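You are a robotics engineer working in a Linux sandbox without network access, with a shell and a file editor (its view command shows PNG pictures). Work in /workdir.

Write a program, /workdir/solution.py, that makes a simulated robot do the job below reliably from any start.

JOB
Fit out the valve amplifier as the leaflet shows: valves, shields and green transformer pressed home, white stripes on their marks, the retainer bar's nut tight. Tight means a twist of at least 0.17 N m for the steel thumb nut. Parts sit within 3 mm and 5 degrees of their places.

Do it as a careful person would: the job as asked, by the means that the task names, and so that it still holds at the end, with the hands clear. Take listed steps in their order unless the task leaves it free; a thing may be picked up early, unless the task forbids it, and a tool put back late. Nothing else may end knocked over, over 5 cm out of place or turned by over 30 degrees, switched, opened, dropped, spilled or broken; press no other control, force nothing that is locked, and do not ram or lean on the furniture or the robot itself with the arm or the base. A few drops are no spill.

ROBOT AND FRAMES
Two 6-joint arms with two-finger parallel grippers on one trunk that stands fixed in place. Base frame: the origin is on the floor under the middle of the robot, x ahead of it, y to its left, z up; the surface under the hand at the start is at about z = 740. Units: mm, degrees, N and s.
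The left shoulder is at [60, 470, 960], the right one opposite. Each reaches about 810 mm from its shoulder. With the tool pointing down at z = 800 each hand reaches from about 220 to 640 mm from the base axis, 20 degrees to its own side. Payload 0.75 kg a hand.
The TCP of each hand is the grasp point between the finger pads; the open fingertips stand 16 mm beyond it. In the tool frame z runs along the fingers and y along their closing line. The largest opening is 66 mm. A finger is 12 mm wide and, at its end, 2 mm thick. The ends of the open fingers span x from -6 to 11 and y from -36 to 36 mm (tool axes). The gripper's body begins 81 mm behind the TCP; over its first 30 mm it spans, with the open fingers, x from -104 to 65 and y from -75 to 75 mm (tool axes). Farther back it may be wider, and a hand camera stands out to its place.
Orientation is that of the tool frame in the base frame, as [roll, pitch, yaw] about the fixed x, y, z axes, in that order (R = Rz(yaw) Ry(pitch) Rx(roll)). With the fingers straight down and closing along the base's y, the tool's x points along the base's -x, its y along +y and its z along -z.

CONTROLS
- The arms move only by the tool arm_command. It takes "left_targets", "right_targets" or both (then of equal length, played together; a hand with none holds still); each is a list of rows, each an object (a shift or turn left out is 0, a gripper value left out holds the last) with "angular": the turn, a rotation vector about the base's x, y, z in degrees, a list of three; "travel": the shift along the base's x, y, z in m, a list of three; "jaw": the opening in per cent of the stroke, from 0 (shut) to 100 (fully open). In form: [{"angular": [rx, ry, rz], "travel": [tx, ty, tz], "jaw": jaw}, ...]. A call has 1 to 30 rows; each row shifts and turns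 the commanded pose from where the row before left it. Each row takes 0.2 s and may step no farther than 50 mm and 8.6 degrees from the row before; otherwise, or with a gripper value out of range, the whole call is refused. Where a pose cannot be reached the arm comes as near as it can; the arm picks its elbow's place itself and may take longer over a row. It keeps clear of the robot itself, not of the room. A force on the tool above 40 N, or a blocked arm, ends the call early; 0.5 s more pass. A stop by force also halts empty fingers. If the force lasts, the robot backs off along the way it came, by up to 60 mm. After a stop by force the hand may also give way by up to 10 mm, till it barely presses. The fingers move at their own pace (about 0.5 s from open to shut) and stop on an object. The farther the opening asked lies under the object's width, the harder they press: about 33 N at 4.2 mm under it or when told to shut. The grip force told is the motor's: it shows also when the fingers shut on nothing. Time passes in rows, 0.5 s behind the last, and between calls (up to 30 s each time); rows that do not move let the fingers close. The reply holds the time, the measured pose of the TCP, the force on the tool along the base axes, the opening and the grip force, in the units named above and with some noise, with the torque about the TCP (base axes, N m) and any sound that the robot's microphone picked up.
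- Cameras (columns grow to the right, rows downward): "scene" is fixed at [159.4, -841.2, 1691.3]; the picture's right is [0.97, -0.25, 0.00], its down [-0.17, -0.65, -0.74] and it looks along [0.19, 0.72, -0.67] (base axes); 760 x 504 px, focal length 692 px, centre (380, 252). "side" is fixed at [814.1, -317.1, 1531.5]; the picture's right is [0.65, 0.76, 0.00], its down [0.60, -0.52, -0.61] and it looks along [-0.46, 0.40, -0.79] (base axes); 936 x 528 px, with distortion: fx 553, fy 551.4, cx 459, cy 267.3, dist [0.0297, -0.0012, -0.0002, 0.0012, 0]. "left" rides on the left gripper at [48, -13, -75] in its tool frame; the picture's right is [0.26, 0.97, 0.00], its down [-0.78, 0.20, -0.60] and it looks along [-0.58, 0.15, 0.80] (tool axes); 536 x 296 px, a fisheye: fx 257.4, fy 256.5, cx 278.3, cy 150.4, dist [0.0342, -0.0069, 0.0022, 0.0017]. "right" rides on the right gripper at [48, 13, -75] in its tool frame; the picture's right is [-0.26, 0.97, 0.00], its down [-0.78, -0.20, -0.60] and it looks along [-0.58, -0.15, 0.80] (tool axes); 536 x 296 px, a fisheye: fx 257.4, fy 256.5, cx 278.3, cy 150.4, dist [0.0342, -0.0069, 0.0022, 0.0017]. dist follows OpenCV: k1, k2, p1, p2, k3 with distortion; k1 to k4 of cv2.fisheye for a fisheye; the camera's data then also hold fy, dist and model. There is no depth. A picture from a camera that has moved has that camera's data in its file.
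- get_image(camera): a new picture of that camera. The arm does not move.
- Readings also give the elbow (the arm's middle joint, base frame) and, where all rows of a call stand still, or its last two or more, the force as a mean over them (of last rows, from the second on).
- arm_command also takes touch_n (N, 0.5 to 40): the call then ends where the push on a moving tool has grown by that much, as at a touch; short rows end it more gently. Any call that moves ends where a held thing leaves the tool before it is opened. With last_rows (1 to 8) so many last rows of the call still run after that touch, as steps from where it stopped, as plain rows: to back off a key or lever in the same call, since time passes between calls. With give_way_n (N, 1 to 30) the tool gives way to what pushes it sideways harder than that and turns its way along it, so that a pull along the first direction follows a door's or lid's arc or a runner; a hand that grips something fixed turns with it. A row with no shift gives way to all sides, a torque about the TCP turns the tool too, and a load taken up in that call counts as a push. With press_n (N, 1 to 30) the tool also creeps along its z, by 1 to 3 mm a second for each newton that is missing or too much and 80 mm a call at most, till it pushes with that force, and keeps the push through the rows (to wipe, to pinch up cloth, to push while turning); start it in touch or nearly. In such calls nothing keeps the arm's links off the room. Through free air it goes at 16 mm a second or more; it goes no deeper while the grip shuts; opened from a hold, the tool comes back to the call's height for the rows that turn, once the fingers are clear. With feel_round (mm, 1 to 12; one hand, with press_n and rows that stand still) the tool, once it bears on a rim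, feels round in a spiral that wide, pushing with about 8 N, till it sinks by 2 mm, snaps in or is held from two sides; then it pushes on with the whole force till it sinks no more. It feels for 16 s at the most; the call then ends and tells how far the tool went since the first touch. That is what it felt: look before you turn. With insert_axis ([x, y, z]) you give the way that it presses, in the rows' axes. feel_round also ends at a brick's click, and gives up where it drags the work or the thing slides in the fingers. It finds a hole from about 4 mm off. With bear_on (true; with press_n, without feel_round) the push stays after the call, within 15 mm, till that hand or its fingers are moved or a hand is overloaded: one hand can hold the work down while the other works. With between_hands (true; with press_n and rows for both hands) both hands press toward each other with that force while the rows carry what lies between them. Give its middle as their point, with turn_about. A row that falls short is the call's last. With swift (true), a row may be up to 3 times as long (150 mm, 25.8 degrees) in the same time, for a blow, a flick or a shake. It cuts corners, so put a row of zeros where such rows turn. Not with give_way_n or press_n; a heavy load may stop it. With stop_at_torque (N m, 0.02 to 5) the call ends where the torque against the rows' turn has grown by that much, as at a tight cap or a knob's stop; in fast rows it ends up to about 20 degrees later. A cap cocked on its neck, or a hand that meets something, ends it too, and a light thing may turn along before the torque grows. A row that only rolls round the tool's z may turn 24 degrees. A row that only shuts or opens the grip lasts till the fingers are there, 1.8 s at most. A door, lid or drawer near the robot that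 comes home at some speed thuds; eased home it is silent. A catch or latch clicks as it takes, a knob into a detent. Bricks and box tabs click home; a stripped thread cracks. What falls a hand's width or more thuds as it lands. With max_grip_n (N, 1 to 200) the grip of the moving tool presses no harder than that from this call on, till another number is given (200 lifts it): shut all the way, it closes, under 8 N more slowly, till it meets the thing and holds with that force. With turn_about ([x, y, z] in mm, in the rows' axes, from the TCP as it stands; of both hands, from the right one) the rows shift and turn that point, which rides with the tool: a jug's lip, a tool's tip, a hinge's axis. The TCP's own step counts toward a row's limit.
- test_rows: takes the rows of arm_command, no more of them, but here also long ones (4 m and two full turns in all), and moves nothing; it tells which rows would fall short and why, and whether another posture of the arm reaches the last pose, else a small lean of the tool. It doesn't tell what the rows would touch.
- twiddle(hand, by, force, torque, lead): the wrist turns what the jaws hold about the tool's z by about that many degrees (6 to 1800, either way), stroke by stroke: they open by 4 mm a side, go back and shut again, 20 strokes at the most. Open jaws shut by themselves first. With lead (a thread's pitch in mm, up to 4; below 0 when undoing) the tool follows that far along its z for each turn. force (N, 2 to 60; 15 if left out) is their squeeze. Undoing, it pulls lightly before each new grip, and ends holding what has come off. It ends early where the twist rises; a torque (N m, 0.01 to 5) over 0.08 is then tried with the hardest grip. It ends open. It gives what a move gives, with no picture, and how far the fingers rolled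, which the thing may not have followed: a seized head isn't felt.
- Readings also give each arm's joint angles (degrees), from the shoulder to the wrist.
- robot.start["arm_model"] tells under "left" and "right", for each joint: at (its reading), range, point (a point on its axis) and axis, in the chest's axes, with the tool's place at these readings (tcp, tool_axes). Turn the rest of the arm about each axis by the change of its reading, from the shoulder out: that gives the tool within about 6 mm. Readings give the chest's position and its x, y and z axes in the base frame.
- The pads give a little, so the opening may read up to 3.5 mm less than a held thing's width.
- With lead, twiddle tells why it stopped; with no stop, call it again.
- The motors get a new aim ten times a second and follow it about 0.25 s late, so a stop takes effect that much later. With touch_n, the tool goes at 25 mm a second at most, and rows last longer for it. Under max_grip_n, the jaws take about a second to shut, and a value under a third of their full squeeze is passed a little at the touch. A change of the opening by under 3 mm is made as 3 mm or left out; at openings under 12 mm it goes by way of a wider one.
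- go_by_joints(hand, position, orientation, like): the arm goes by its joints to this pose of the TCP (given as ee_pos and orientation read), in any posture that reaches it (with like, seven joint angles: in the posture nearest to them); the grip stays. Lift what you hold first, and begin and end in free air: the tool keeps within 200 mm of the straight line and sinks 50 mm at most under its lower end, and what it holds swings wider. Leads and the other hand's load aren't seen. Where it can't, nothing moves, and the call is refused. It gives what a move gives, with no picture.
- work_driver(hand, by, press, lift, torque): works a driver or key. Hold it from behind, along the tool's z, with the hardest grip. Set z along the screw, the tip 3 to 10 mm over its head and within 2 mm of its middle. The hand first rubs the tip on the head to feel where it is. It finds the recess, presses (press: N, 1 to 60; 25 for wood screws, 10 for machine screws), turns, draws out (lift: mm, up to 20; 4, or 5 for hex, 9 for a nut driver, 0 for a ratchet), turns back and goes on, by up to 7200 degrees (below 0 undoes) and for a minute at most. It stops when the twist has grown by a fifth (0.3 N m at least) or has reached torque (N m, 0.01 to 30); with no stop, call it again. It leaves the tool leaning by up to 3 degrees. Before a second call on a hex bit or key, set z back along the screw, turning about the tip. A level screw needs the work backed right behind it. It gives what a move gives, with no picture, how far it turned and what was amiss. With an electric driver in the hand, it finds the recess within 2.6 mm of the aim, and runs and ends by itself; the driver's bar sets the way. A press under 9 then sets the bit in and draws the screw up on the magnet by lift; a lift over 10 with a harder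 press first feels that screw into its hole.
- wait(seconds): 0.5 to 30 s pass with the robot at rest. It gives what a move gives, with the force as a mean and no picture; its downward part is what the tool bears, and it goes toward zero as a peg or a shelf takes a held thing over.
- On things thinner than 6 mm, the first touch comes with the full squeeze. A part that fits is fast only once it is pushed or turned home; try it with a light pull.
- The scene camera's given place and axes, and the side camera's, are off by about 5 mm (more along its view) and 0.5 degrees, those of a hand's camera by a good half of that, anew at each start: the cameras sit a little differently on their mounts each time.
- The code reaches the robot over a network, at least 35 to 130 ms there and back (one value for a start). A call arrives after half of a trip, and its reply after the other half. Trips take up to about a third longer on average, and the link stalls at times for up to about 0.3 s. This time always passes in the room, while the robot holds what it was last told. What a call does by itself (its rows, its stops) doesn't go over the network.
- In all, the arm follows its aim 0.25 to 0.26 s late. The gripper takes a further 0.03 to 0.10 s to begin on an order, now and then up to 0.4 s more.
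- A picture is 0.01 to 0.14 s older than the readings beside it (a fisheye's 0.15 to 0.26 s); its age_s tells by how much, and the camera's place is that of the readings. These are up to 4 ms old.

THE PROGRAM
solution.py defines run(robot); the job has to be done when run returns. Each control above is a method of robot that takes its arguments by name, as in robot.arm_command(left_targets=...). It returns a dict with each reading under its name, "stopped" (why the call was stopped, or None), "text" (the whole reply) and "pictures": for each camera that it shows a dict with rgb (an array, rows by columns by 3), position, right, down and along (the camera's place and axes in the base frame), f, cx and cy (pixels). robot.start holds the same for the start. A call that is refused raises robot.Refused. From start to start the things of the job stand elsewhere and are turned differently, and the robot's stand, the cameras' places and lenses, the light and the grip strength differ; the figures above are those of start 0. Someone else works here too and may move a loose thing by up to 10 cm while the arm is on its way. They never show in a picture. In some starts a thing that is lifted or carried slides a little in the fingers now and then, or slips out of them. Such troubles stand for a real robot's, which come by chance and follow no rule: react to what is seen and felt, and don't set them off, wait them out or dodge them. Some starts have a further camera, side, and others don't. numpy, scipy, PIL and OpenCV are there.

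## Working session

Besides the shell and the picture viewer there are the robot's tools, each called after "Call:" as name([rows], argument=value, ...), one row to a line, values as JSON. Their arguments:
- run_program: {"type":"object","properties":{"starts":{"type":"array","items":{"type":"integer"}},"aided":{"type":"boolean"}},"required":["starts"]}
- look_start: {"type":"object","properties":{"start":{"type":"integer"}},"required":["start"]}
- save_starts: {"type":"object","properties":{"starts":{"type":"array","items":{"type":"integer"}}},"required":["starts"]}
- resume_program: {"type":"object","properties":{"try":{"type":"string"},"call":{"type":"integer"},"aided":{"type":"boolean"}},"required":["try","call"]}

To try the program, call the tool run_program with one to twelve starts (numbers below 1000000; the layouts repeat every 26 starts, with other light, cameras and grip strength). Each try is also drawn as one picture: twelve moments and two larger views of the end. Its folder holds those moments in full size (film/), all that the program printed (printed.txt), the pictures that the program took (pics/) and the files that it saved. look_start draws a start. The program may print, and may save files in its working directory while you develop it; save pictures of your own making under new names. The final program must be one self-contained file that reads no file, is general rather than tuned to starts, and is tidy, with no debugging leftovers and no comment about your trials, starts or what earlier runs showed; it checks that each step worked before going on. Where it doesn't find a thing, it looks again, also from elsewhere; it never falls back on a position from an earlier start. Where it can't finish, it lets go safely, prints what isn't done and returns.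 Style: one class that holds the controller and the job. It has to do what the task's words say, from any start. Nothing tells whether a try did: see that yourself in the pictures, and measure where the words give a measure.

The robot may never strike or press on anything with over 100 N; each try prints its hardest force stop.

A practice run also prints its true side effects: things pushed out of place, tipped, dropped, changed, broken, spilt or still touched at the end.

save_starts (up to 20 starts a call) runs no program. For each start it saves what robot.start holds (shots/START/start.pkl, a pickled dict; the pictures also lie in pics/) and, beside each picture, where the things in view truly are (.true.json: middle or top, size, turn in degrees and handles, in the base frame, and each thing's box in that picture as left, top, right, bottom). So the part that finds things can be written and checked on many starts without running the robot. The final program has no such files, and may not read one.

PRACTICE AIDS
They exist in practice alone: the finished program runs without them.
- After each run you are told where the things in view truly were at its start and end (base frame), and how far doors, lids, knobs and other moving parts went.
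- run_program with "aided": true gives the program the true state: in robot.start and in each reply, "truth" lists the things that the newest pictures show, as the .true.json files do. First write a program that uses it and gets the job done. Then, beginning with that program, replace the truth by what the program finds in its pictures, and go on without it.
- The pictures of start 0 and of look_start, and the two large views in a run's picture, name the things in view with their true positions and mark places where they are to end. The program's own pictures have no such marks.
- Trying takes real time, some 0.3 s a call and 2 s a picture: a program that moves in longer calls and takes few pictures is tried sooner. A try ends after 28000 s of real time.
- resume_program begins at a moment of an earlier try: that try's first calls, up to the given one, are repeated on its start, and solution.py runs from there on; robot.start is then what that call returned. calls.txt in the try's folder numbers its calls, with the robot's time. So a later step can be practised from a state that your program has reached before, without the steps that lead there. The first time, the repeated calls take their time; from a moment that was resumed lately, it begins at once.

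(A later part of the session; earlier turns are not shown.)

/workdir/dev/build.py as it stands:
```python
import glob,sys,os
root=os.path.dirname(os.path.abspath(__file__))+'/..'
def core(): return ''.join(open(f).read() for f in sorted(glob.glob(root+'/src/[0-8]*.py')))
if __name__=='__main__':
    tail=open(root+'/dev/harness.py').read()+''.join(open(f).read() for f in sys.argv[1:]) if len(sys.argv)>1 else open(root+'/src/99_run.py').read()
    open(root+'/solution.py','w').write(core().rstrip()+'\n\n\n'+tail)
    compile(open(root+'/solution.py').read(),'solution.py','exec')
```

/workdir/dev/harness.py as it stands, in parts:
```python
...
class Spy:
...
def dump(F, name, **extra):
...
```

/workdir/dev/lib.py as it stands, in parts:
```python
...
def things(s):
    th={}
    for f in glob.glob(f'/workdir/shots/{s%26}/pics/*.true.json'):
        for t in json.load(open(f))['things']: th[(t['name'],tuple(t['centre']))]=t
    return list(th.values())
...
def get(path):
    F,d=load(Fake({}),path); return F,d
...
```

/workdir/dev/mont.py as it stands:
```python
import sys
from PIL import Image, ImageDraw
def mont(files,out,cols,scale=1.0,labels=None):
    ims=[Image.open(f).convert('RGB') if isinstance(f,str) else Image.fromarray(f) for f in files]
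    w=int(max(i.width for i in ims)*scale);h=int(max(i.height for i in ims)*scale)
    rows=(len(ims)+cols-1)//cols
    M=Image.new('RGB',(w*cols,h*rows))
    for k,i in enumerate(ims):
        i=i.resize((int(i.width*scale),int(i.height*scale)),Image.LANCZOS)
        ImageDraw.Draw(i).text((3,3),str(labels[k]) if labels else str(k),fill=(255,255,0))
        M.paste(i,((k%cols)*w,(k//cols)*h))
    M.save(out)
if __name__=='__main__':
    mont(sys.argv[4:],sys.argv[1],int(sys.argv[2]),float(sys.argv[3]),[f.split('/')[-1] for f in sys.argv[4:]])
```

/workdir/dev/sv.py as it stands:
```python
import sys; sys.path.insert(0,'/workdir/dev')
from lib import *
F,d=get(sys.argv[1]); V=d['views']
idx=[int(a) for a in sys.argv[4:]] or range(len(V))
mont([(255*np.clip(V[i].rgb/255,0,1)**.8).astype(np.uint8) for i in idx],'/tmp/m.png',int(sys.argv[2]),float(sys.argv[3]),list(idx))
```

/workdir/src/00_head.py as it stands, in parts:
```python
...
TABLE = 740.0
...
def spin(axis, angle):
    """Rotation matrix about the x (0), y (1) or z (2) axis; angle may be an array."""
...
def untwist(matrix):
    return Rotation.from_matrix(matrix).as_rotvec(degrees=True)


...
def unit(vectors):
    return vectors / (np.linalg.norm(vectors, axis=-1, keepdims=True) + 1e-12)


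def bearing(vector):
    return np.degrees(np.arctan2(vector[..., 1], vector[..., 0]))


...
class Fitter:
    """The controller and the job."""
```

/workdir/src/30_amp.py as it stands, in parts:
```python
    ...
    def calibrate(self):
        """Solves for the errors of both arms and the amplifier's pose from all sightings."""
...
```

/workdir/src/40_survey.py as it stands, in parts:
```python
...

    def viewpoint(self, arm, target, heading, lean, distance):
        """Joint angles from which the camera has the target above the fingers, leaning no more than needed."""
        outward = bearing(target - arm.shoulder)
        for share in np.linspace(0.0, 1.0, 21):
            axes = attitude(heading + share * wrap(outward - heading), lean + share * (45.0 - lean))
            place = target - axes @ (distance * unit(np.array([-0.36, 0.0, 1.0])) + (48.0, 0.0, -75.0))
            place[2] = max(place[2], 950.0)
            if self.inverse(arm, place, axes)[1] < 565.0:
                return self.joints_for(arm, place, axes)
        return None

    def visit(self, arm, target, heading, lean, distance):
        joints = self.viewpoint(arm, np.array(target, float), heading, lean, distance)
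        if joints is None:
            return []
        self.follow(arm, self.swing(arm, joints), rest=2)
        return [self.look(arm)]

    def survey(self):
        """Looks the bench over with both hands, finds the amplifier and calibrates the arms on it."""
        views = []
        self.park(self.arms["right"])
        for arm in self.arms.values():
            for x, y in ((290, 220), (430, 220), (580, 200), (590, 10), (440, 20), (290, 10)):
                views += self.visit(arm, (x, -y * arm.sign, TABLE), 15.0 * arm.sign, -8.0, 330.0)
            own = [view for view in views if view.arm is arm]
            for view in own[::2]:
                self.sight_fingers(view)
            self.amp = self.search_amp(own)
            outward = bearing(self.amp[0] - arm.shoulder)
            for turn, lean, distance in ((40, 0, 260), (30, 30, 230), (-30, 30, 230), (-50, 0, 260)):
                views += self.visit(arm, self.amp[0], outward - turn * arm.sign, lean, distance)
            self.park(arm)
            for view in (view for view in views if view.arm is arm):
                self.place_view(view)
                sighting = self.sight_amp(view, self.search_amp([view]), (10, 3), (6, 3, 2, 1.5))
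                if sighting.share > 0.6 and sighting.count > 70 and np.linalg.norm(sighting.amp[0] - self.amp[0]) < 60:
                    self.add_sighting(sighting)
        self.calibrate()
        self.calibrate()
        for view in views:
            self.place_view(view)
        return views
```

View /tmp/m.png

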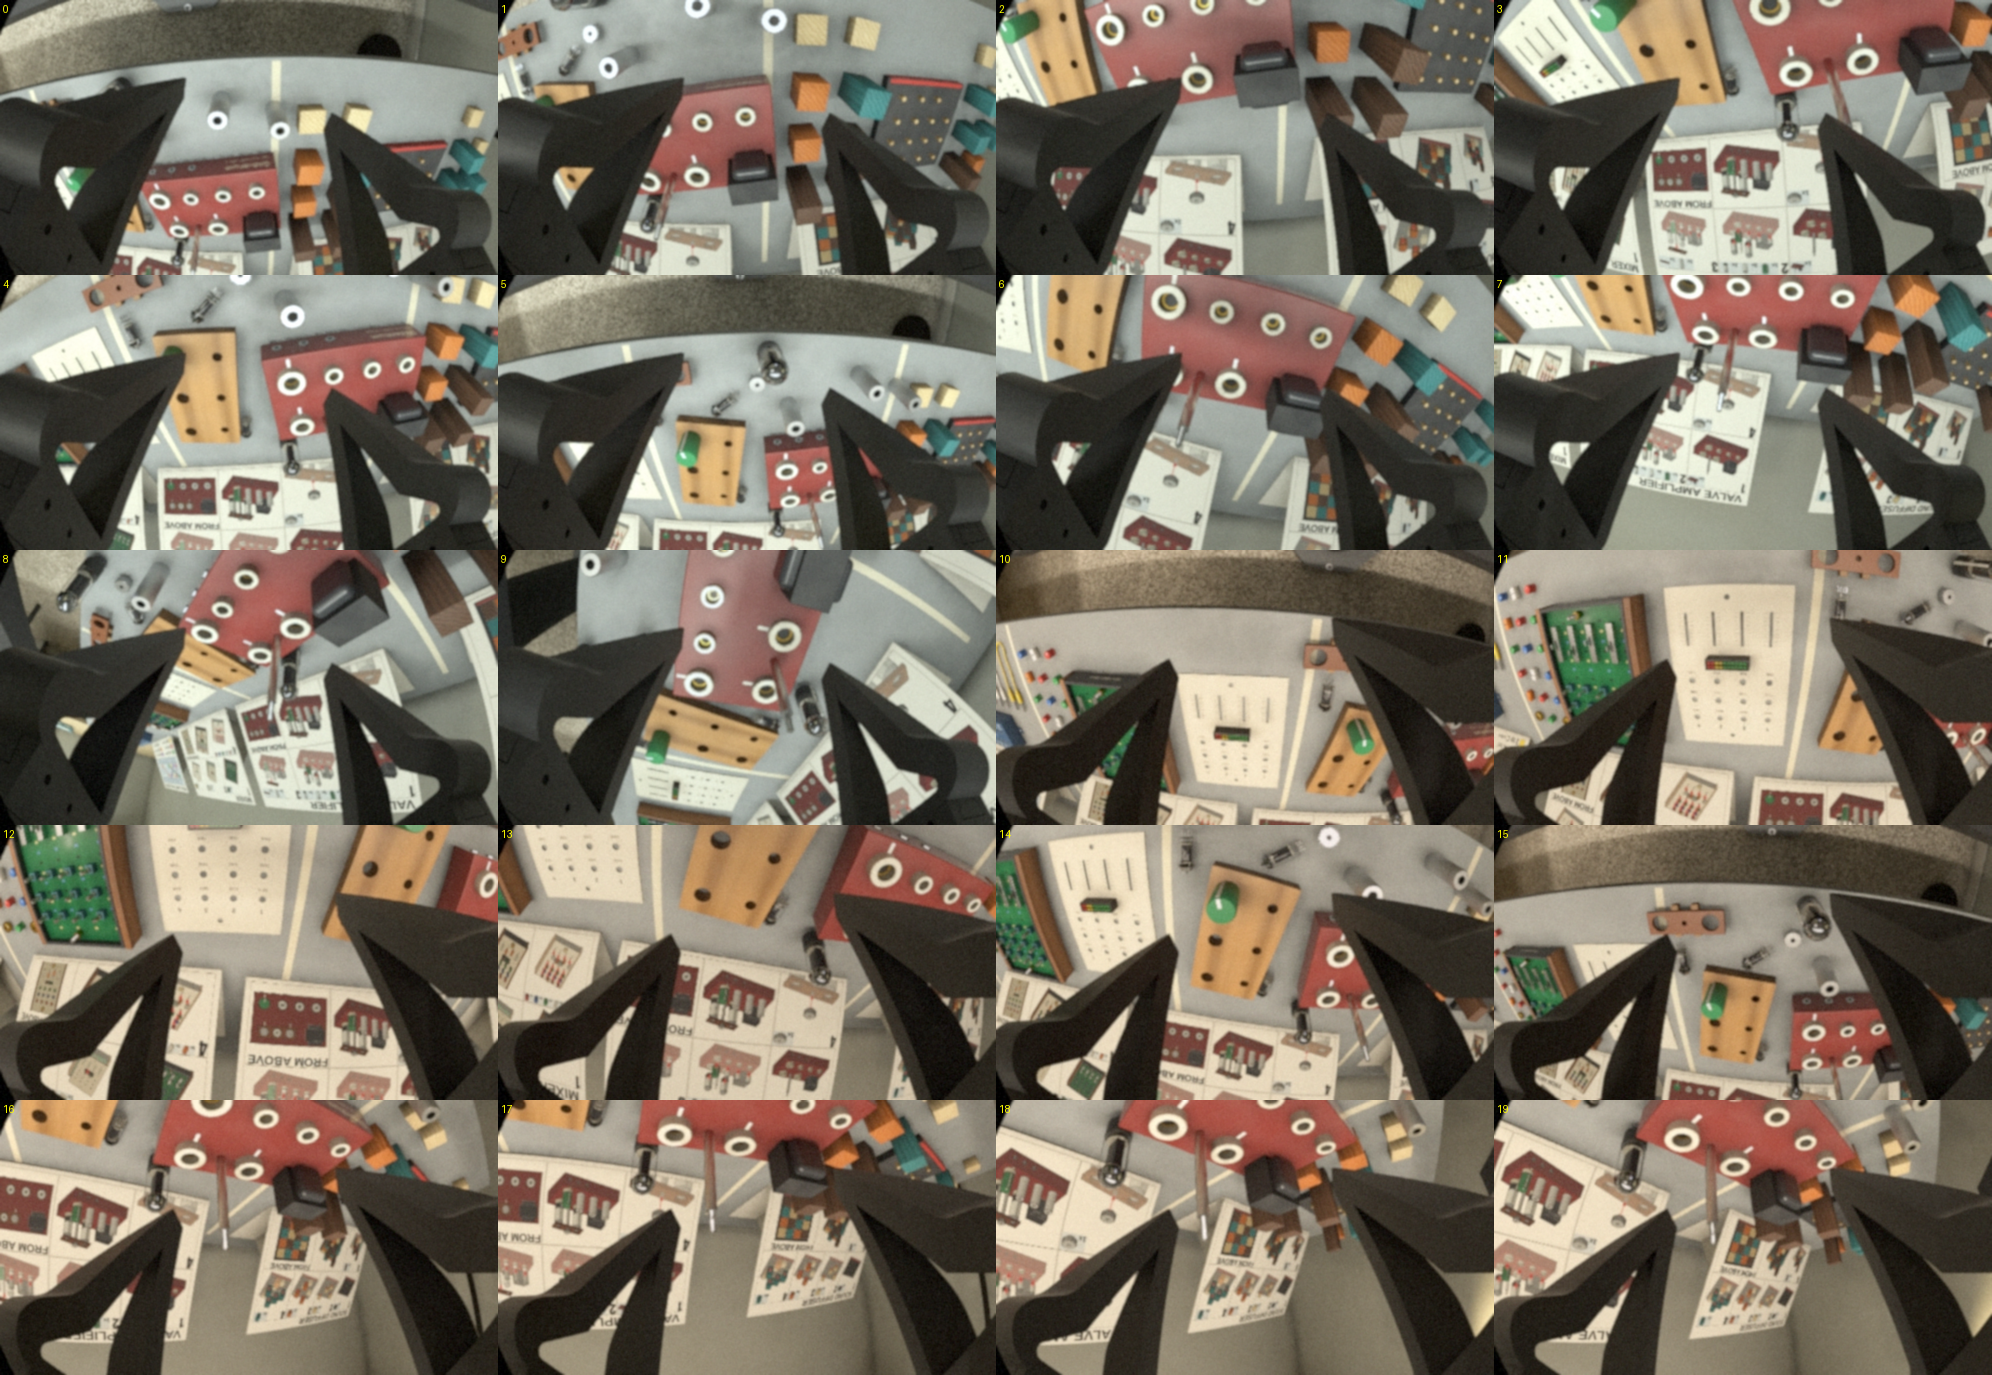

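```bash
cd /workdir; cat > dev/st.py <<'E'
from lib import *
K=('large valve','small valve','green transformer','valve shield','steel thumb nut','retainer bar')
for s in range(26):
    th=things(s); a=[t for t in th if t['name']=='valve amplifier'][0]
    P=np.array([t['centre'] for t in th if t['name'] in K]); 
    r=[t for t in th if t['name']=='valve rack']; bl=[t for t in th if 'block' in t['name']]; mx=[t for t in th if 'mixer' in t['name']]
    print(s,'amp',a['centre'][:2],a['yaw'],'n',len(P),'x',P[:,0].min(),P[:,0].max(),'y',P[:,1].min(),P[:,1].max(),'rack',r and r[0]['centre'][:2]+[r[0]['yaw']],'blk',bl and min(t['centre'][1] for t in bl),'mix',mx and max(t['centre'][1] for t in mx), [ (t['name'][:5],t['tilt']) for t in th if t['name'] in K and t['tilt']>3])
names={}
for s in range(26):
    for t in things(s): names.setdefault(t['name'],set()).add(tuple(t['size']))
for k,v in names.items(): print(k,list(v)[:3])
E
cd dev; python3 st.py
```

```text
0 amp [461.0, 57.0] -93.0 n 11 x 263.0 622.0 y -206.0 230.0 rack [] blk 263.0 mix [] []
1 amp [495.0, 150.0] 76.0 n 11 x 304.0 614.0 y -154.0 255.0 rack [] blk 313.0 mix [] [('small', 90)]
2 amp [445.0, 156.0] -89.0 n 11 x 267.0 607.0 y -65.0 303.0 rack [] blk 363.0 mix [] []
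3 amp [502.0, 114.0] -89.0 n 11 x 310.0 678.0 y -179.0 247.0 rack [518.0, -81.0, -90.0] blk 313.0 mix [] []
4 amp [443.0, 32.0] -89.0 n 11 x 269.0 623.0 y -213.0 76.0 rack [] blk 213.0 mix [] [('small', 90)]
5 amp [471.0, -9.0] 88.0 n 11 x 259.0 591.0 y -261.0 159.0 rack [] blk 163.0 mix [] []
6 amp [526.0, 155.0] -85.0 n 11 x 313.0 647.0 y -135.0 260.0 rack [528.0, -61.0, -98.0] blk 313.0 mix [] [('small', 90), ('small', 90), ('small', 90)]
7 amp [483.0, 169.0] 170.0 n 11 x 282.0 611.0 y -174.0 264.0 rack [456.0, -91.0, -88.0] blk 313.0 mix -275.0 []
8 amp [519.0, 95.0] 73.0 n 11 x 283.0 615.0 y -219.0 205.0 rack [459.0, -124.0, -84.0] blk 263.0 mix -325.0 []
9 amp [451.0, 86.0] -93.0 n 11 x 271.0 623.0 y -204.0 204.0 rack [] blk 263.0 mix [] []
10 amp [549.0, -38.0] -13.0 n 11 x 310.0 676.0 y -356.0 19.0 rack [] blk 113.0 mix [] []
11 amp [516.0, 127.0] -65.0 n 11 x 267.0 630.0 y -150.0 256.0 rack [] blk 313.0 mix [] []
12 amp [490.0, 116.0] -90.0 n 11 x 309.0 663.0 y -169.0 165.0 rack [508.0, -97.0, -94.0] blk 313.0 mix [] []
13 amp [510.0, 13.0] -86.0 n 11 x 301.0 640.0 y -227.0 175.0 rack [512.0, -196.0, -91.0] blk 213.0 mix [] []
14 amp [511.0, 34.0] -82.0 n 11 x 319.0 679.0 y -305.0 152.0 rack [] blk 213.0 mix [] [('small', 90)]
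15 amp [571.0, -12.0] -174.0 n 11 x 311.0 661.0 y -355.0 32.0 rack [] blk 113.0 mix [] [('small', 90)]
16 amp [558.0, 61.0] -176.0 n 11 x 304.0 682.0 y -235.0 216.0 rack [509.0, -206.0, -89.0] blk 213.0 mix [] []
17 amp [473.0, 109.0] -174.0 n 11 x 257.0 582.0 y -227.0 158.0 rack [] blk 263.0 mix [] [('small', 84)]
18 amp [436.0, 163.0] -88.0 n 11 x 257.0 622.0 y -61.0 313.0 rack [] blk 363.0 mix [] [('small', 90)]
19 amp [440.0, -34.0] -90.0 n 11 x 275.0 615.0 y -309.0 102.0 rack [460.0, -218.0, -90.0] blk 163.0 mix -425.0 []
20 amp [450.0, 81.0] -94.0 n 11 x 269.0 614.0 y -188.0 203.0 rack [467.0, -130.0, -92.0] blk 263.0 mix -325.0 []
21 amp [440.0, 66.0] -90.0 n 11 x 252.0 630.0 y -164.0 191.0 rack [471.0, -137.0, -93.0] blk 263.0 mix [] []
22 amp [440.0, 166.0] -90.0 n 11 x 271.0 628.0 y -93.0 305.0 rack [] blk 363.0 mix [] []
23 amp [440.0, 66.0] -90.0 n 11 x 256.0 609.0 y -195.0 198.0 rack [] blk 263.0 mix [] []
24 amp [553.0, 23.0] -97.0 n 11 x 311.0 675.0 y -253.0 159.0 rack [] blk 213.0 mix [] []
25 amp [506.0, 8.0] -95.0 n 11 x 310.0 677.0 y -228.0 158.0 rack [] blk 213.0 mix [] []
valve amplifier [(224.0, 150.0, 165.0)]
retainer bar [(112.0, 34.0, 8.0)]
large valve [(33.0, 33.0, 95.0)]
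small valve [(21.0, 21.0, 56.0)]
green transformer [(33.0, 33.0, 61.0)]
valve shield [(28.0, 28.0, 66.0)]
steel thumb nut [(24.0, 24.0, 14.0)]
orange block [(38.0, 38.0, 50.0)]
short cream block [(38.0, 38.0, 25.0)]
wooden rest [(48.0, 39.0, 12.0)]
teal block [(38.0, 38.0, 75.0)]
tall brown block [(38.0, 38.0, 100.0)]
valve rack [(110.0, 210.0, 22.0)]
mixer faceplate [(170.0, 256.0, 23.0)]
```

```bash
cd /workdir; python3 - <<'E'
s=open('src/40_survey.py').read()
s=s.replace('''    def viewpoint(self, arm, target, heading, lean, distance):''','''    def viewpoint(self, arm, target, heading, lean, distance, off=20.0):''')
s=s.replace('''(distance * unit(np.array([-0.36, 0.0, 1.0])) + (48.0, 0.0, -75.0))''','''(distance * spin(1, -off)[:, 2] + (48.0, 0.0, -75.0))''')
s=s.replace('''    def visit(self, arm, target, heading, lean, distance):
        joints = self.viewpoint(arm, np.array(target, float), heading, lean, distance)''','''    def visit(self, arm, target, *how):
        joints = self.viewpoint(arm, np.array(target, float), *how)''')
s=s.replace('''            for x, y in ((290, 220), (430, 220), (580, 200), (590, 10), (440, 20), (290, 10)):
                views += self.visit(arm, (x, -y * arm.sign, TABLE), 15.0 * arm.sign, -8.0, 330.0)
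''','''            for row, y in enumerate((250.0, 110.0, -30.0)):
                for x in (290.0, 400.0, 510.0, 630.0)[::-1 if row % 2 else 1]:
                    views += self.visit(arm, (x, -y * arm.sign, TABLE), (15.0, 40.0, 20.0)[row] * arm.sign, -12.0, 310.0)
''')
s=s.replace('own[::2]','own[::4]')
s=s.replace('''((40, 0, 260), (30, 30, 230), (-30, 30, 230), (-50, 0, 260)):
                views += self.visit(arm, self.amp[0], outward - turn * arm.sign, lean, distance)''','''((50, -10, 280), (35, 25, 260), (-35, 25, 260), (-60, -10, 280)):
                views += self.visit(arm, self.amp[0], outward - turn * arm.sign, lean, distance, 24.0)''')
open('src/40_survey.py','w').write(s)
E
cat > dev/e1.py <<'E'
def run(robot):
    F = Fitter(Spy(robot)); t = time.time()
    views = F.survey()
    print('amp', F.amp[0], bearing(F.amp[1][:, 0]), len(views), len(F.sightings), F.calibrate().std(), time.process_time())
    import resource; print(resource.getrusage(resource.RUSAGE_SELF).ru_maxrss/1000)
    dump(F, 'survey', views=views)
E
python3 dev/build.py dev/e1.py
```

```text
(no output)
```

Call:
run_program(starts=[0,1,2,3,4,5])

```text
start 0: the program ran to its end; ended at 91 s after 67 calls; force stops 0; side effects: none; picture: runs/031_start0/film.png
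truly, at the start (base frame, mm): valve amplifier middle [461.0, 57.0, 822.0], turned -93.0 degrees; retainer bar middle [317.0, -125.0, 756.0], turned -80.0 degrees; large valve middle [610.0, -66.0, 787.0], turned -35.0 degrees; large valve middle [622.0, -154.0, 787.0], turned 85.0 degrees; small valve middle [604.0, -13.0, 768.0], turned -164.0 degrees; small valve middle [271.0, -24.0, 768.0], turned -52.0 degrees; small valve middle [561.0, -206.0, 768.0], turned 65.0 degrees; green transformer middle [393.0, -161.0, 781.0], turned -65.0 degrees; valve shield middle [309.0, 85.0, 773.0], turned 87.0 degrees; valve shield middle [326.0, 140.0, 773.0], turned -177.0 degrees; valve shield middle [342.0, 202.0, 773.0], turned 31.0 degrees; steel thumb nut middle [263.0, 230.0, 747.0], turned -92.0 degrees; orange block middle [410.0, 263.0, 765.0], turned -94.0 degrees; short cream block middle [330.0, 263.0, 752.0], turned -90.0 degrees; wooden rest middle [317.0, -125.0, 746.0], turned 10.0 degrees; teal block middle [410.0, 337.0, 777.0], turned -98.0 degrees
truly, at the end (base frame, mm): valve amplifier middle [461.0, 57.0, 822.0], turned -93.0 degrees; retainer bar middle [317.0, -125.0, 756.0], turned -80.0 degrees; large valve middle [610.0, -66.0, 787.0], turned -35.0 degrees; large valve middle [622.0, -154.0, 787.0], turned 85.0 degrees; small valve middle [604.0, -13.0, 768.0], turned -164.0 degrees; small valve middle [271.0, -24.0, 768.0], turned -52.0 degrees; small valve middle [561.0, -206.0, 768.0], turned 65.0 degrees; green transformer middle [393.0, -161.0, 781.0], turned -65.0 degrees; valve shield middle [309.0, 85.0, 773.0], turned 87.0 degrees; valve shield middle [326.0, 140.0, 773.0], turned -177.0 degrees; valve shield middle [342.0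, 202.0, 773.0], turned 31.0 degrees; steel thumb nut middle [263.0, 230.0, 747.0], turned -92.0 degrees; teal block middle [410.0, 337.0, 777.0], turned -98.0 degrees; tall brown block middle [490.0, 337.0, 790.0], turned -97.0 degrees; short cream block middle [330.0, 337.0, 752.0], turned -97.0 degrees; open mixer middle [475.0, -540.0, 770.0], turned -90.0 degrees
amp [455.31  54.34 790.  ] -93.17701999448113 32 21 0.7954851454309124 28.626153653
306.408
dump survey call 67 t 91.0

start 1: the program ran to its end; ended at 94 s after 67 calls; force stops 0; side effects: none; picture: runs/031_start1/film.png
truly, at the start (base frame, mm): valve amplifier middle [495.0, 150.0, 822.0], turned 76.0 degrees; retainer bar middle [312.0, -110.0, 756.0], turned -100.0 degrees; large valve middle [468.0, -111.0, 798.0], turned -125.0 degrees; large valve middle [543.0, -111.0, 798.0], turned -40.0 degrees; small valve middle [356.0, 67.0, 768.0], turned 139.0 degrees; small valve middle [377.0, -154.0, 768.0], turned 110.0 degrees; small valve middle [555.0, 6.0, 751.0], turned -25.0 degrees; green transformer middle [614.0, -61.0, 770.0], turned 165.0 degrees; valve shield middle [304.0, 124.0, 773.0], turned -176.0 degrees; valve shield middle [309.0, 38.0, 773.0], turned -170.0 degrees; valve shield middle [304.0, 202.0, 773.0], turned -27.0 degrees; steel thumb nut middle [359.0, 255.0, 747.0], turned -136.0 degrees; orange block middle [410.0, 313.0, 765.0], turned -94.0 degrees; orange block middle [490.0, 313.0, 765.0], turned -88.0 degrees; tall brown block middle [490.0, 387.0, 790.0], turned -97.0 degrees; teal block middle [410.0, 387.0, 777.0], turned -98.0 degrees
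truly, at the end (base frame, mm): valve amplifier middle [495.0, 150.0, 822.0], turned 76.0 degrees; retainer bar middle [312.0, -110.0, 756.0], turned -100.0 degrees; large valve middle [468.0, -111.0, 798.0], turned -125.0 degrees; large valve middle [543.0, -111.0, 798.0], turned -40.0 degrees; small valve middle [356.0, 67.0, 768.0], turned 139.0 degrees; small valve middle [377.0, -154.0, 768.0], turned 110.0 degrees; small valve middle [555.0, 6.0, 751.0], turned -25.0 degrees; green transformer middle [614.0, -61.0, 770.0], turned 165.0 degrees; valve shield middle [304.0, 124.0, 773.0], turned -176.0 degrees; valve shield middle [309.0, 38.0, 773.0], turned -170.0 degrees; valve shield middle [304.0, 202.0, 773.0], turned -27.0 degrees; steel thumb nut middle [359.0, 255.0, 747.0], turned -136.0 degrees; teal block middle [410.0, 387.0, 777.0], turned -98.0 degrees; tall brown block middle [490.0, 387.0, 790.0], turned -97.0 degrees; short cream block middle [330.0, 387.0, 752.0], turned -97.0 degrees; orange block middle [410.0, 313.0, 765.0], turned -94.0 degrees
amp [495.73 155.69 790.  ] 76.21351858563449 32 21 1.0175220748625848 29.226830151
306.344
dump survey call 67 t 94.0

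start 2: the program ran to its end; ended at 99 s after 67 calls; force stops 0; side effects: none; picture: runs/031_start2/film.png
truly, at the start (base frame, mm): valve amplifier middle [445.0, 156.0, 822.0], turned -89.0 degrees; retainer bar middle [312.0, -29.0, 756.0], turned -100.0 degrees; large valve middle [493.0, -62.0, 798.0], turned -127.0 degrees; large valve middle [568.0, -65.0, 798.0], turned -42.0 degrees; small valve middle [294.0, 184.0, 768.0], turned -124.0 degrees; small valve middle [376.0, -21.0, 768.0], turned 171.0 degrees; small valve middle [267.0, -33.0, 768.0], turned -159.0 degrees; green transformer middle [559.0, 168.0, 770.0], turned 176.0 degrees; valve shield middle [325.0, 134.0, 773.0], turned -92.0 degrees; valve shield middle [273.0, 99.0, 773.0], turned 140.0 degrees; valve shield middle [607.0, 78.0, 773.0], turned 80.0 degrees; steel thumb nut middle [427.0, 303.0, 747.0], turned -64.0 degrees; tall brown block middle [490.0, 437.0, 790.0], turned -97.0 degrees; orange block middle [410.0, 363.0, 765.0], turned -94.0 degrees; tall brown block middle [570.0, 363.0, 790.0], turned -86.0 degrees; orange block middle [490.0, 363.0, 765.0], turned -88.0 degrees
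truly, at the end (base frame, mm): valve amplifier middle [445.0, 156.0, 822.0], turned -89.0 degrees; retainer bar middle [312.0, -29.0, 756.0], turned -100.0 degrees; large valve middle [493.0, -62.0, 798.0], turned -127.0 degrees; large valve middle [568.0, -65.0, 798.0], turned -42.0 degrees; small valve middle [294.0, 184.0, 768.0], turned -124.0 degrees; small valve middle [376.0, -21.0, 768.0], turned 171.0 degrees; small valve middle [267.0, -33.0, 768.0], turned -159.0 degrees; green transformer middle [559.0, 168.0, 770.0], turned 176.0 degrees; valve shield middle [325.0, 134.0, 773.0], turned -92.0 degrees; valve shield middle [273.0, 99.0, 773.0], turned 140.0 degrees; valve shield middle [607.0, 78.0, 773.0], turned 80.0 degrees; steel thumb nut middle [427.0, 303.0, 747.0], turned -64.0 degrees; teal block middle [410.0, 437.0, 777.0], turned -98.0 degrees; tall brown block middle [490.0, 437.0, 790.0], turned -97.0 degrees; orange block middle [410.0, 363.0, 765.0], turned -94.0 degrees; short cream block middle [330.0, 437.0, 752.0], turned -97.0 degrees
amp [438.16 155.51 790.  ] -89.17113371238449 32 20 0.8743976903921232 28.993378893
306.412
dump survey call 67 t 98.5

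start 3: the program ran to its end; ended at 92 s after 67 calls; force stops 0; side effects: none; picture: runs/031_start3/film.png
truly, at the start (base frame, mm): valve amplifier middle [502.0, 114.0, 822.0], turned -89.0 degrees; retainer bar middle [335.0, -82.0, 756.0], turned -85.0 degrees; large valve middle [310.0, 113.0, 787.0], turned -59.0 degrees; large valve middle [341.0, -179.0, 787.0], turned 89.0 degrees; small valve middle [651.0, -103.0, 768.0], turned 14.0 degrees; small valve middle [640.0, 157.0, 782.0], turned 90.0 degrees; small valve middle [678.0, -163.0, 768.0], turned 33.0 degrees; green transformer middle [656.0, -10.0, 770.0], turned -88.0 degrees; valve shield middle [348.0, 191.0, 773.0], turned 162.0 degrees; valve shield middle [363.0, 247.0, 773.0], turned 140.0 degrees; valve shield middle [370.0, 15.0, 773.0], turned 42.0 degrees; steel thumb nut middle [635.0, 158.0, 747.0], turned 36.0 degrees; wooden rest middle [335.0, -82.0, 746.0], turned 5.0 degrees; valve rack middle [518.0, -81.0, 751.0], turned -90.0 degrees; short cream block middle [380.0, 313.0, 752.0], turned -90.0 degrees; orange block middle [460.0, 313.0, 765.0], turned -94.0 degrees
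truly, at the end (base frame, mm): valve amplifier middle [502.0, 114.0, 822.0], turned -89.0 degrees; retainer bar middle [335.0, -82.0, 756.0], turned -85.0 degrees; large valve middle [310.0, 113.0, 787.0], turned -59.0 degrees; large valve middle [341.0, -179.0, 787.0], turned 89.0 degrees; small valve middle [651.0, -103.0, 768.0], turned 14.0 degrees; small valve middle [640.0, 157.0, 782.0], turned 90.0 degrees; small valve middle [678.0, -163.0, 768.0], turned 33.0 degrees; green transformer middle [656.0, -10.0, 770.0], turned -88.0 degrees; valve shield middle [348.0, 191.0, 773.0], turned 162.0 degrees; valve shield middle [363.0, 247.0, 773.0], turned 140.0 degrees; valve shield middle [370.0, 15.0, 773.0], turned 42.0 degrees; steel thumb nut middle [635.0, 158.0, 747.0], turned 36.0 degrees; teal block middle [460.0, 387.0, 777.0], turned -98.0 degrees; short cream block middle [380.0, 387.0, 752.0], turned -97.0 degrees; tall brown block middle [540.0, 387.0, 790.0], turned -97.0 degrees; short cream block middle [380.0, 313.0, 752.0], turned -90.0 degrees
amp [499.93 117.18 790.  ] -88.60220211410982 32 25 0.9055561997106403 29.732945139
305.68
dump survey call 67 t 92.1

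start 4: the program ran to its end; ended at 92 s after 67 calls; force stops 0; side effects: none; picture: runs/031_start4/film.png
truly, at the start (base frame, mm): valve amplifier middle [443.0, 32.0, 822.0], turned -89.0 degrees; retainer bar middle [311.0, -213.0, 756.0], turned -95.0 degrees; large valve middle [577.0, -50.0, 787.0], turned -12.0 degrees; large valve middle [623.0, -200.0, 787.0], turned -35.0 degrees; small valve middle [573.0, 5.0, 768.0], turned -175.0 degrees; small valve middle [323.0, -129.0, 750.0], turned -164.0 degrees; small valve middle [269.0, -30.0, 768.0], turned 47.0 degrees; green transformer middle [390.0, -205.0, 781.0], turned -69.0 degrees; valve shield middle [338.0, -73.0, 773.0], turned 17.0 degrees; valve shield middle [306.0, 76.0, 773.0], turned -37.0 degrees; valve shield middle [318.0, 21.0, 773.0], turned 84.0 degrees; steel thumb nut middle [285.0, -86.0, 747.0], turned 180.0 degrees; orange block middle [410.0, 213.0, 765.0], turned -94.0 degrees; short cream block middle [330.0, 213.0, 752.0], turned -90.0 degrees; teal block middle [410.0, 287.0, 777.0], turned -98.0 degrees; orange block middle [490.0, 213.0, 765.0], turned -88.0 degrees
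truly, at the end (base frame, mm): valve amplifier middle [443.0, 32.0, 822.0], turned -89.0 degrees; retainer bar middle [311.0, -213.0, 756.0], turned -95.0 degrees; large valve middle [577.0, -50.0, 787.0], turned -12.0 degrees; large valve middle [623.0, -200.0, 787.0], turned -35.0 degrees; small valve middle [573.0, 5.0, 768.0], turned -175.0 degrees; small valve middle [323.0, -129.0, 750.0], turned -164.0 degrees; small valve middle [269.0, -30.0, 768.0], turned 47.0 degrees; green transformer middle [390.0, -205.0, 781.0], turned -69.0 degrees; valve shield middle [338.0, -73.0, 773.0], turned 17.0 degrees; valve shield middle [306.0, 76.0, 773.0], turned -37.0 degrees; valve shield middle [318.0, 21.0, 773.0], turned 84.0 degrees; steel thumb nut middle [285.0, -86.0, 747.0], turned 180.0 degrees; teal block middle [410.0, 573.0, 777.0], turned -89.0 degrees; teal block middle [410.0, 287.0, 777.0], turned -98.0 degrees; tall brown block middle [490.0, 287.0, 790.0], turned -97.0 degrees; dowelled board middle [480.0, 430.0, 755.0], turned -90.0 degrees
amp [442.29  35.31 790.  ] -88.15602233243568 32 22 0.7406320331656234 28.93850526
306.388
dump survey call 67 t 91.8

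start 5: the program ran to its end; ended at 97 s after 67 calls; force stops 0; side effects: none; picture: runs/031_start5/film.png
truly, at the start (base frame, mm): valve amplifier middle [471.0, -9.0, 822.0], turned 88.0 degrees; retainer bar middle [302.0, -235.0, 756.0], turned -93.0 degrees; large valve middle [259.0, -131.0, 787.0], turned -158.0 degrees; large valve middle [321.0, -64.0, 787.0], turned -115.0 degrees; small valve middle [355.0, -124.0, 782.0], turned 151.0 degrees; small valve middle [345.0, -204.0, 768.0], turned 36.0 degrees; small valve middle [591.0, -159.0, 768.0], turned -48.0 degrees; green transformer middle [393.0, -261.0, 781.0], turned -65.0 degrees; valve shield middle [278.0, -7.0, 773.0], turned -10.0 degrees; valve shield middle [275.0, 159.0, 773.0], turned 63.0 degrees; valve shield middle [330.0, 54.0, 773.0], turned 132.0 degrees; steel thumb nut middle [351.0, -121.0, 747.0], turned 106.0 degrees; short cream block middle [330.0, 163.0, 752.0], turned -90.0 degrees; orange block middle [410.0, 163.0, 765.0], turned -94.0 degrees; teal block middle [410.0, 237.0, 777.0], turned -98.0 degrees; short cream block middle [330.0, 237.0, 752.0], turned -97.0 degrees
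truly, at the end (base frame, mm): valve amplifier middle [471.0, -9.0, 822.0], turned 88.0 degrees; retainer bar middle [302.0, -235.0, 756.0], turned -93.0 degrees; large valve middle [259.0, -131.0, 787.0], turned -158.0 degrees; large valve middle [321.0, -64.0, 787.0], turned -115.0 degrees; small valve middle [355.0, -124.0, 782.0], turned 151.0 degrees; small valve middle [345.0, -204.0, 768.0], turned 36.0 degrees; small valve middle [591.0, -159.0, 768.0], turned -48.0 degrees; green transformer middle [393.0, -261.0, 781.0], turned -65.0 degrees; valve shield middle [278.0, -7.0, 773.0], turned -10.0 degrees; valve shield middle [275.0, 159.0, 773.0], turned 63.0 degrees; valve shield middle [330.0, 54.0, 773.0], turned 132.0 degrees; steel thumb nut middle [351.0, -121.0, 747.0], turned 106.0 degrees; teal block middle [410.0, 523.0, 777.0], turned -89.0 degrees; short cream block middle [330.0, 523.0, 752.0], turned -93.0 degrees; mixer faceplate middle [465.0, -425.0, 751.0], turned -88.0 degrees; dowelled board middle [480.0, 380.0, 755.0], turned -90.0 degrees
amp [468.3   -8.03 790.  ] 87.77662142462407 32 25 6.118091759198425 29.224219243
306.0
dump survey call 67 t 96.7
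```

```bash
cd /workdir; python3 dev/sv.py runs/031_start3/survey.pkl 4 0.75 0 1 2 3 4 5 6 7 8 9 10 11 12 13 14 15 24 25 26 27 28 29 30 31
```

```text
(no output)
```

View /tmp/m.png

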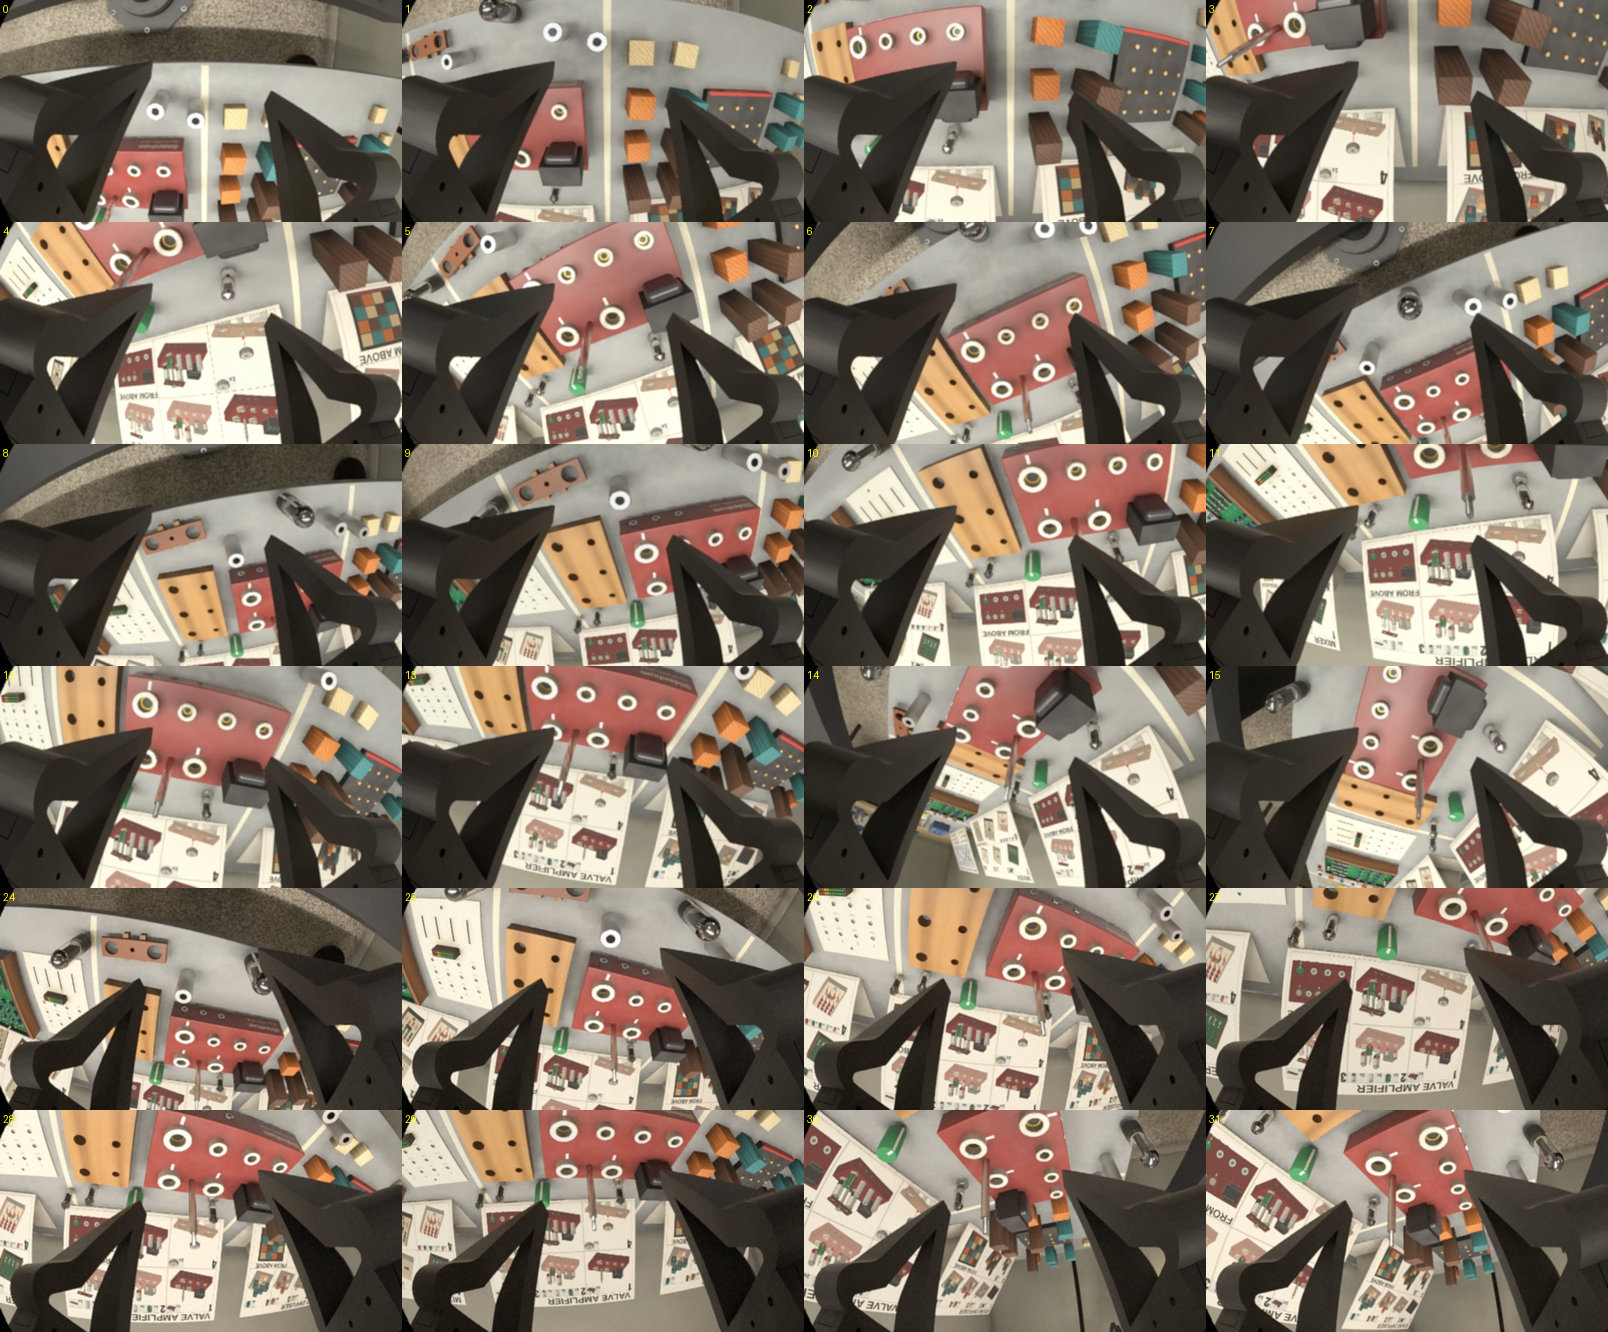

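```bash
cd /workdir/dev; cat > t1.py <<'E'
from lib import *
F,d=get('../runs/031_start5/survey.pkl'); V=d['views']
for g in F.sightings:
    v=g.view; p=v.place+v.axes@g.relative[0]; A=v.axes@g.relative[1]
    print([i for i,w in enumerate(V) if w is v], (p-F.amp[0]).round(1), untwist(A@F.amp[1].T).round(1), round(g.share,2), g.count)
E
python3 t1.py
```

```text
[2] [-0.4 -1.4 -3.3] [-0.2  0.9 -0.1] 0.91 92
[4] [ 0.5 -0.8 -1.4] [-0.1 -0.1  0. ] 0.9 166
[5] [-0.   0.2 -0.2] [0.1 0.2 0.1] 0.96 172
[6] [-0.3  0.   0.4] [0.1 0.2 0. ] 0.97 264
[7] [-0.3 -0.2  0.2] [ 0. -0.  0.] 0.95 265
[8] [ 0.7 -0.5  0.1] [-0.  -0.1  0. ] 0.93 165
[9] [-0.  -0.2  0.2] [ 0.  0. -0.] 0.97 207
[10] [-0.  -0.1 -0. ] [-0.  0. -0.] 0.92 259
[11] [ 0.1  0.1 -0.3] [-0.3 -0.1 -0. ] 0.97 108
[12] [ 0.1 -0.   0.3] [-0.1  0.1 -0. ] 0.94 277
[13] [-0.1  0.1  0.1] [-0.1  0.1 -0.1] 0.91 243
[14] [ 0.   0.3 -0.3] [-0.  0.  0.] 0.89 241
[15] [0.  0.4 0.2] [ 0.   0.2 -0. ] 0.89 250
[19] [ -1.8 -53.3   2. ] [-0.2  0.4  0. ] 0.71 92
[20] [0.  0.3 0. ] [0.1 0.1 0.1] 0.91 175
[21] [ 0.   0.  -0.1] [-0.5  0.1 -0.1] 0.99 159
[22] [-0.1 -0.   0.4] [0.1 0.2 0. ] 0.93 241
[23] [-0.2 -0.   0.1] [-0.1 -0.1 -0.1] 0.94 243
[24] [ 0.7  0.3 -0.2] [-0.1 -0.2 -0.1] 0.95 233
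[25] [-0.1  0.1  0.3] [-0.  -0.1 -0. ] 0.96 240
[26] [0.1 0.1 0.1] [0.1 0.1 0.1] 0.95 273
[28] [-0.   0.   0.6] [-0.1  0.1 -0. ] 0.96 253
[29] [ 0.1  0.3 -0.3] [-0.1 -0.  -0. ] 0.93 226
[30] [ 0.  -0.4 -0.4] [ 0.1 -0.  -0. ] 0.91 226
[31] [-0.  -0.3 -0.3] [ 0.1  0.1 -0. ] 0.9 241
```

```bash
cd /workdir/dev; cat > t2.py <<'E'
from lib import *
ims=[];lab=[]
for p in ('009_start0/near','019_start0/near','025_start0/done','027_start0/done','028_start0/on'):
    F,d=get(f'../runs/{p}.pkl'); print(p,len(d['views']),[round(v.gap) for v in d['views']])
E
python3 t2.py
```

```text
009_start0/near 5 [40, 20, 20, 20, 20]
019_start0/near 5 [56, 32, 32, 32, 32]
025_start0/done 18 [49, 49, 31, 31, 31, 31, 31, 45, 45, 45, 45, 28, 28, 28, 28, 27, 39, 40]
027_start0/done 11 [28, 40, 40, 50, 50, 33, 33, 33, 33, 46, 46]
028_start0/on 7 [40, 40, 24, 24, 24, 24, 23]
```

```bash
cd /workdir/dev; cat > t2.py <<'E'
from lib import *
ims=[];lab=[]
for p,idx in (('009_start0/near',(0,1,3)),('019_start0/near',(0,3)),('025_start0/done',(0,1,3,4,9,10,12,13)),('027_start0/done',(3,4,7,8)),('028_start0/on',(0,1,5))):
    F,d=get(f'../runs/{p}.pkl')
    for i in idx: ims.append((255*np.clip(d['views'][i].rgb/255,0,1)**.75).astype(np.uint8)[:230,130:430]); lab.append(p[:3]+' %d'%i)
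mont(ims,'/tmp/m.png',5,1.3,lab)
E
python3 t2.py
```

```text
(no output)
```

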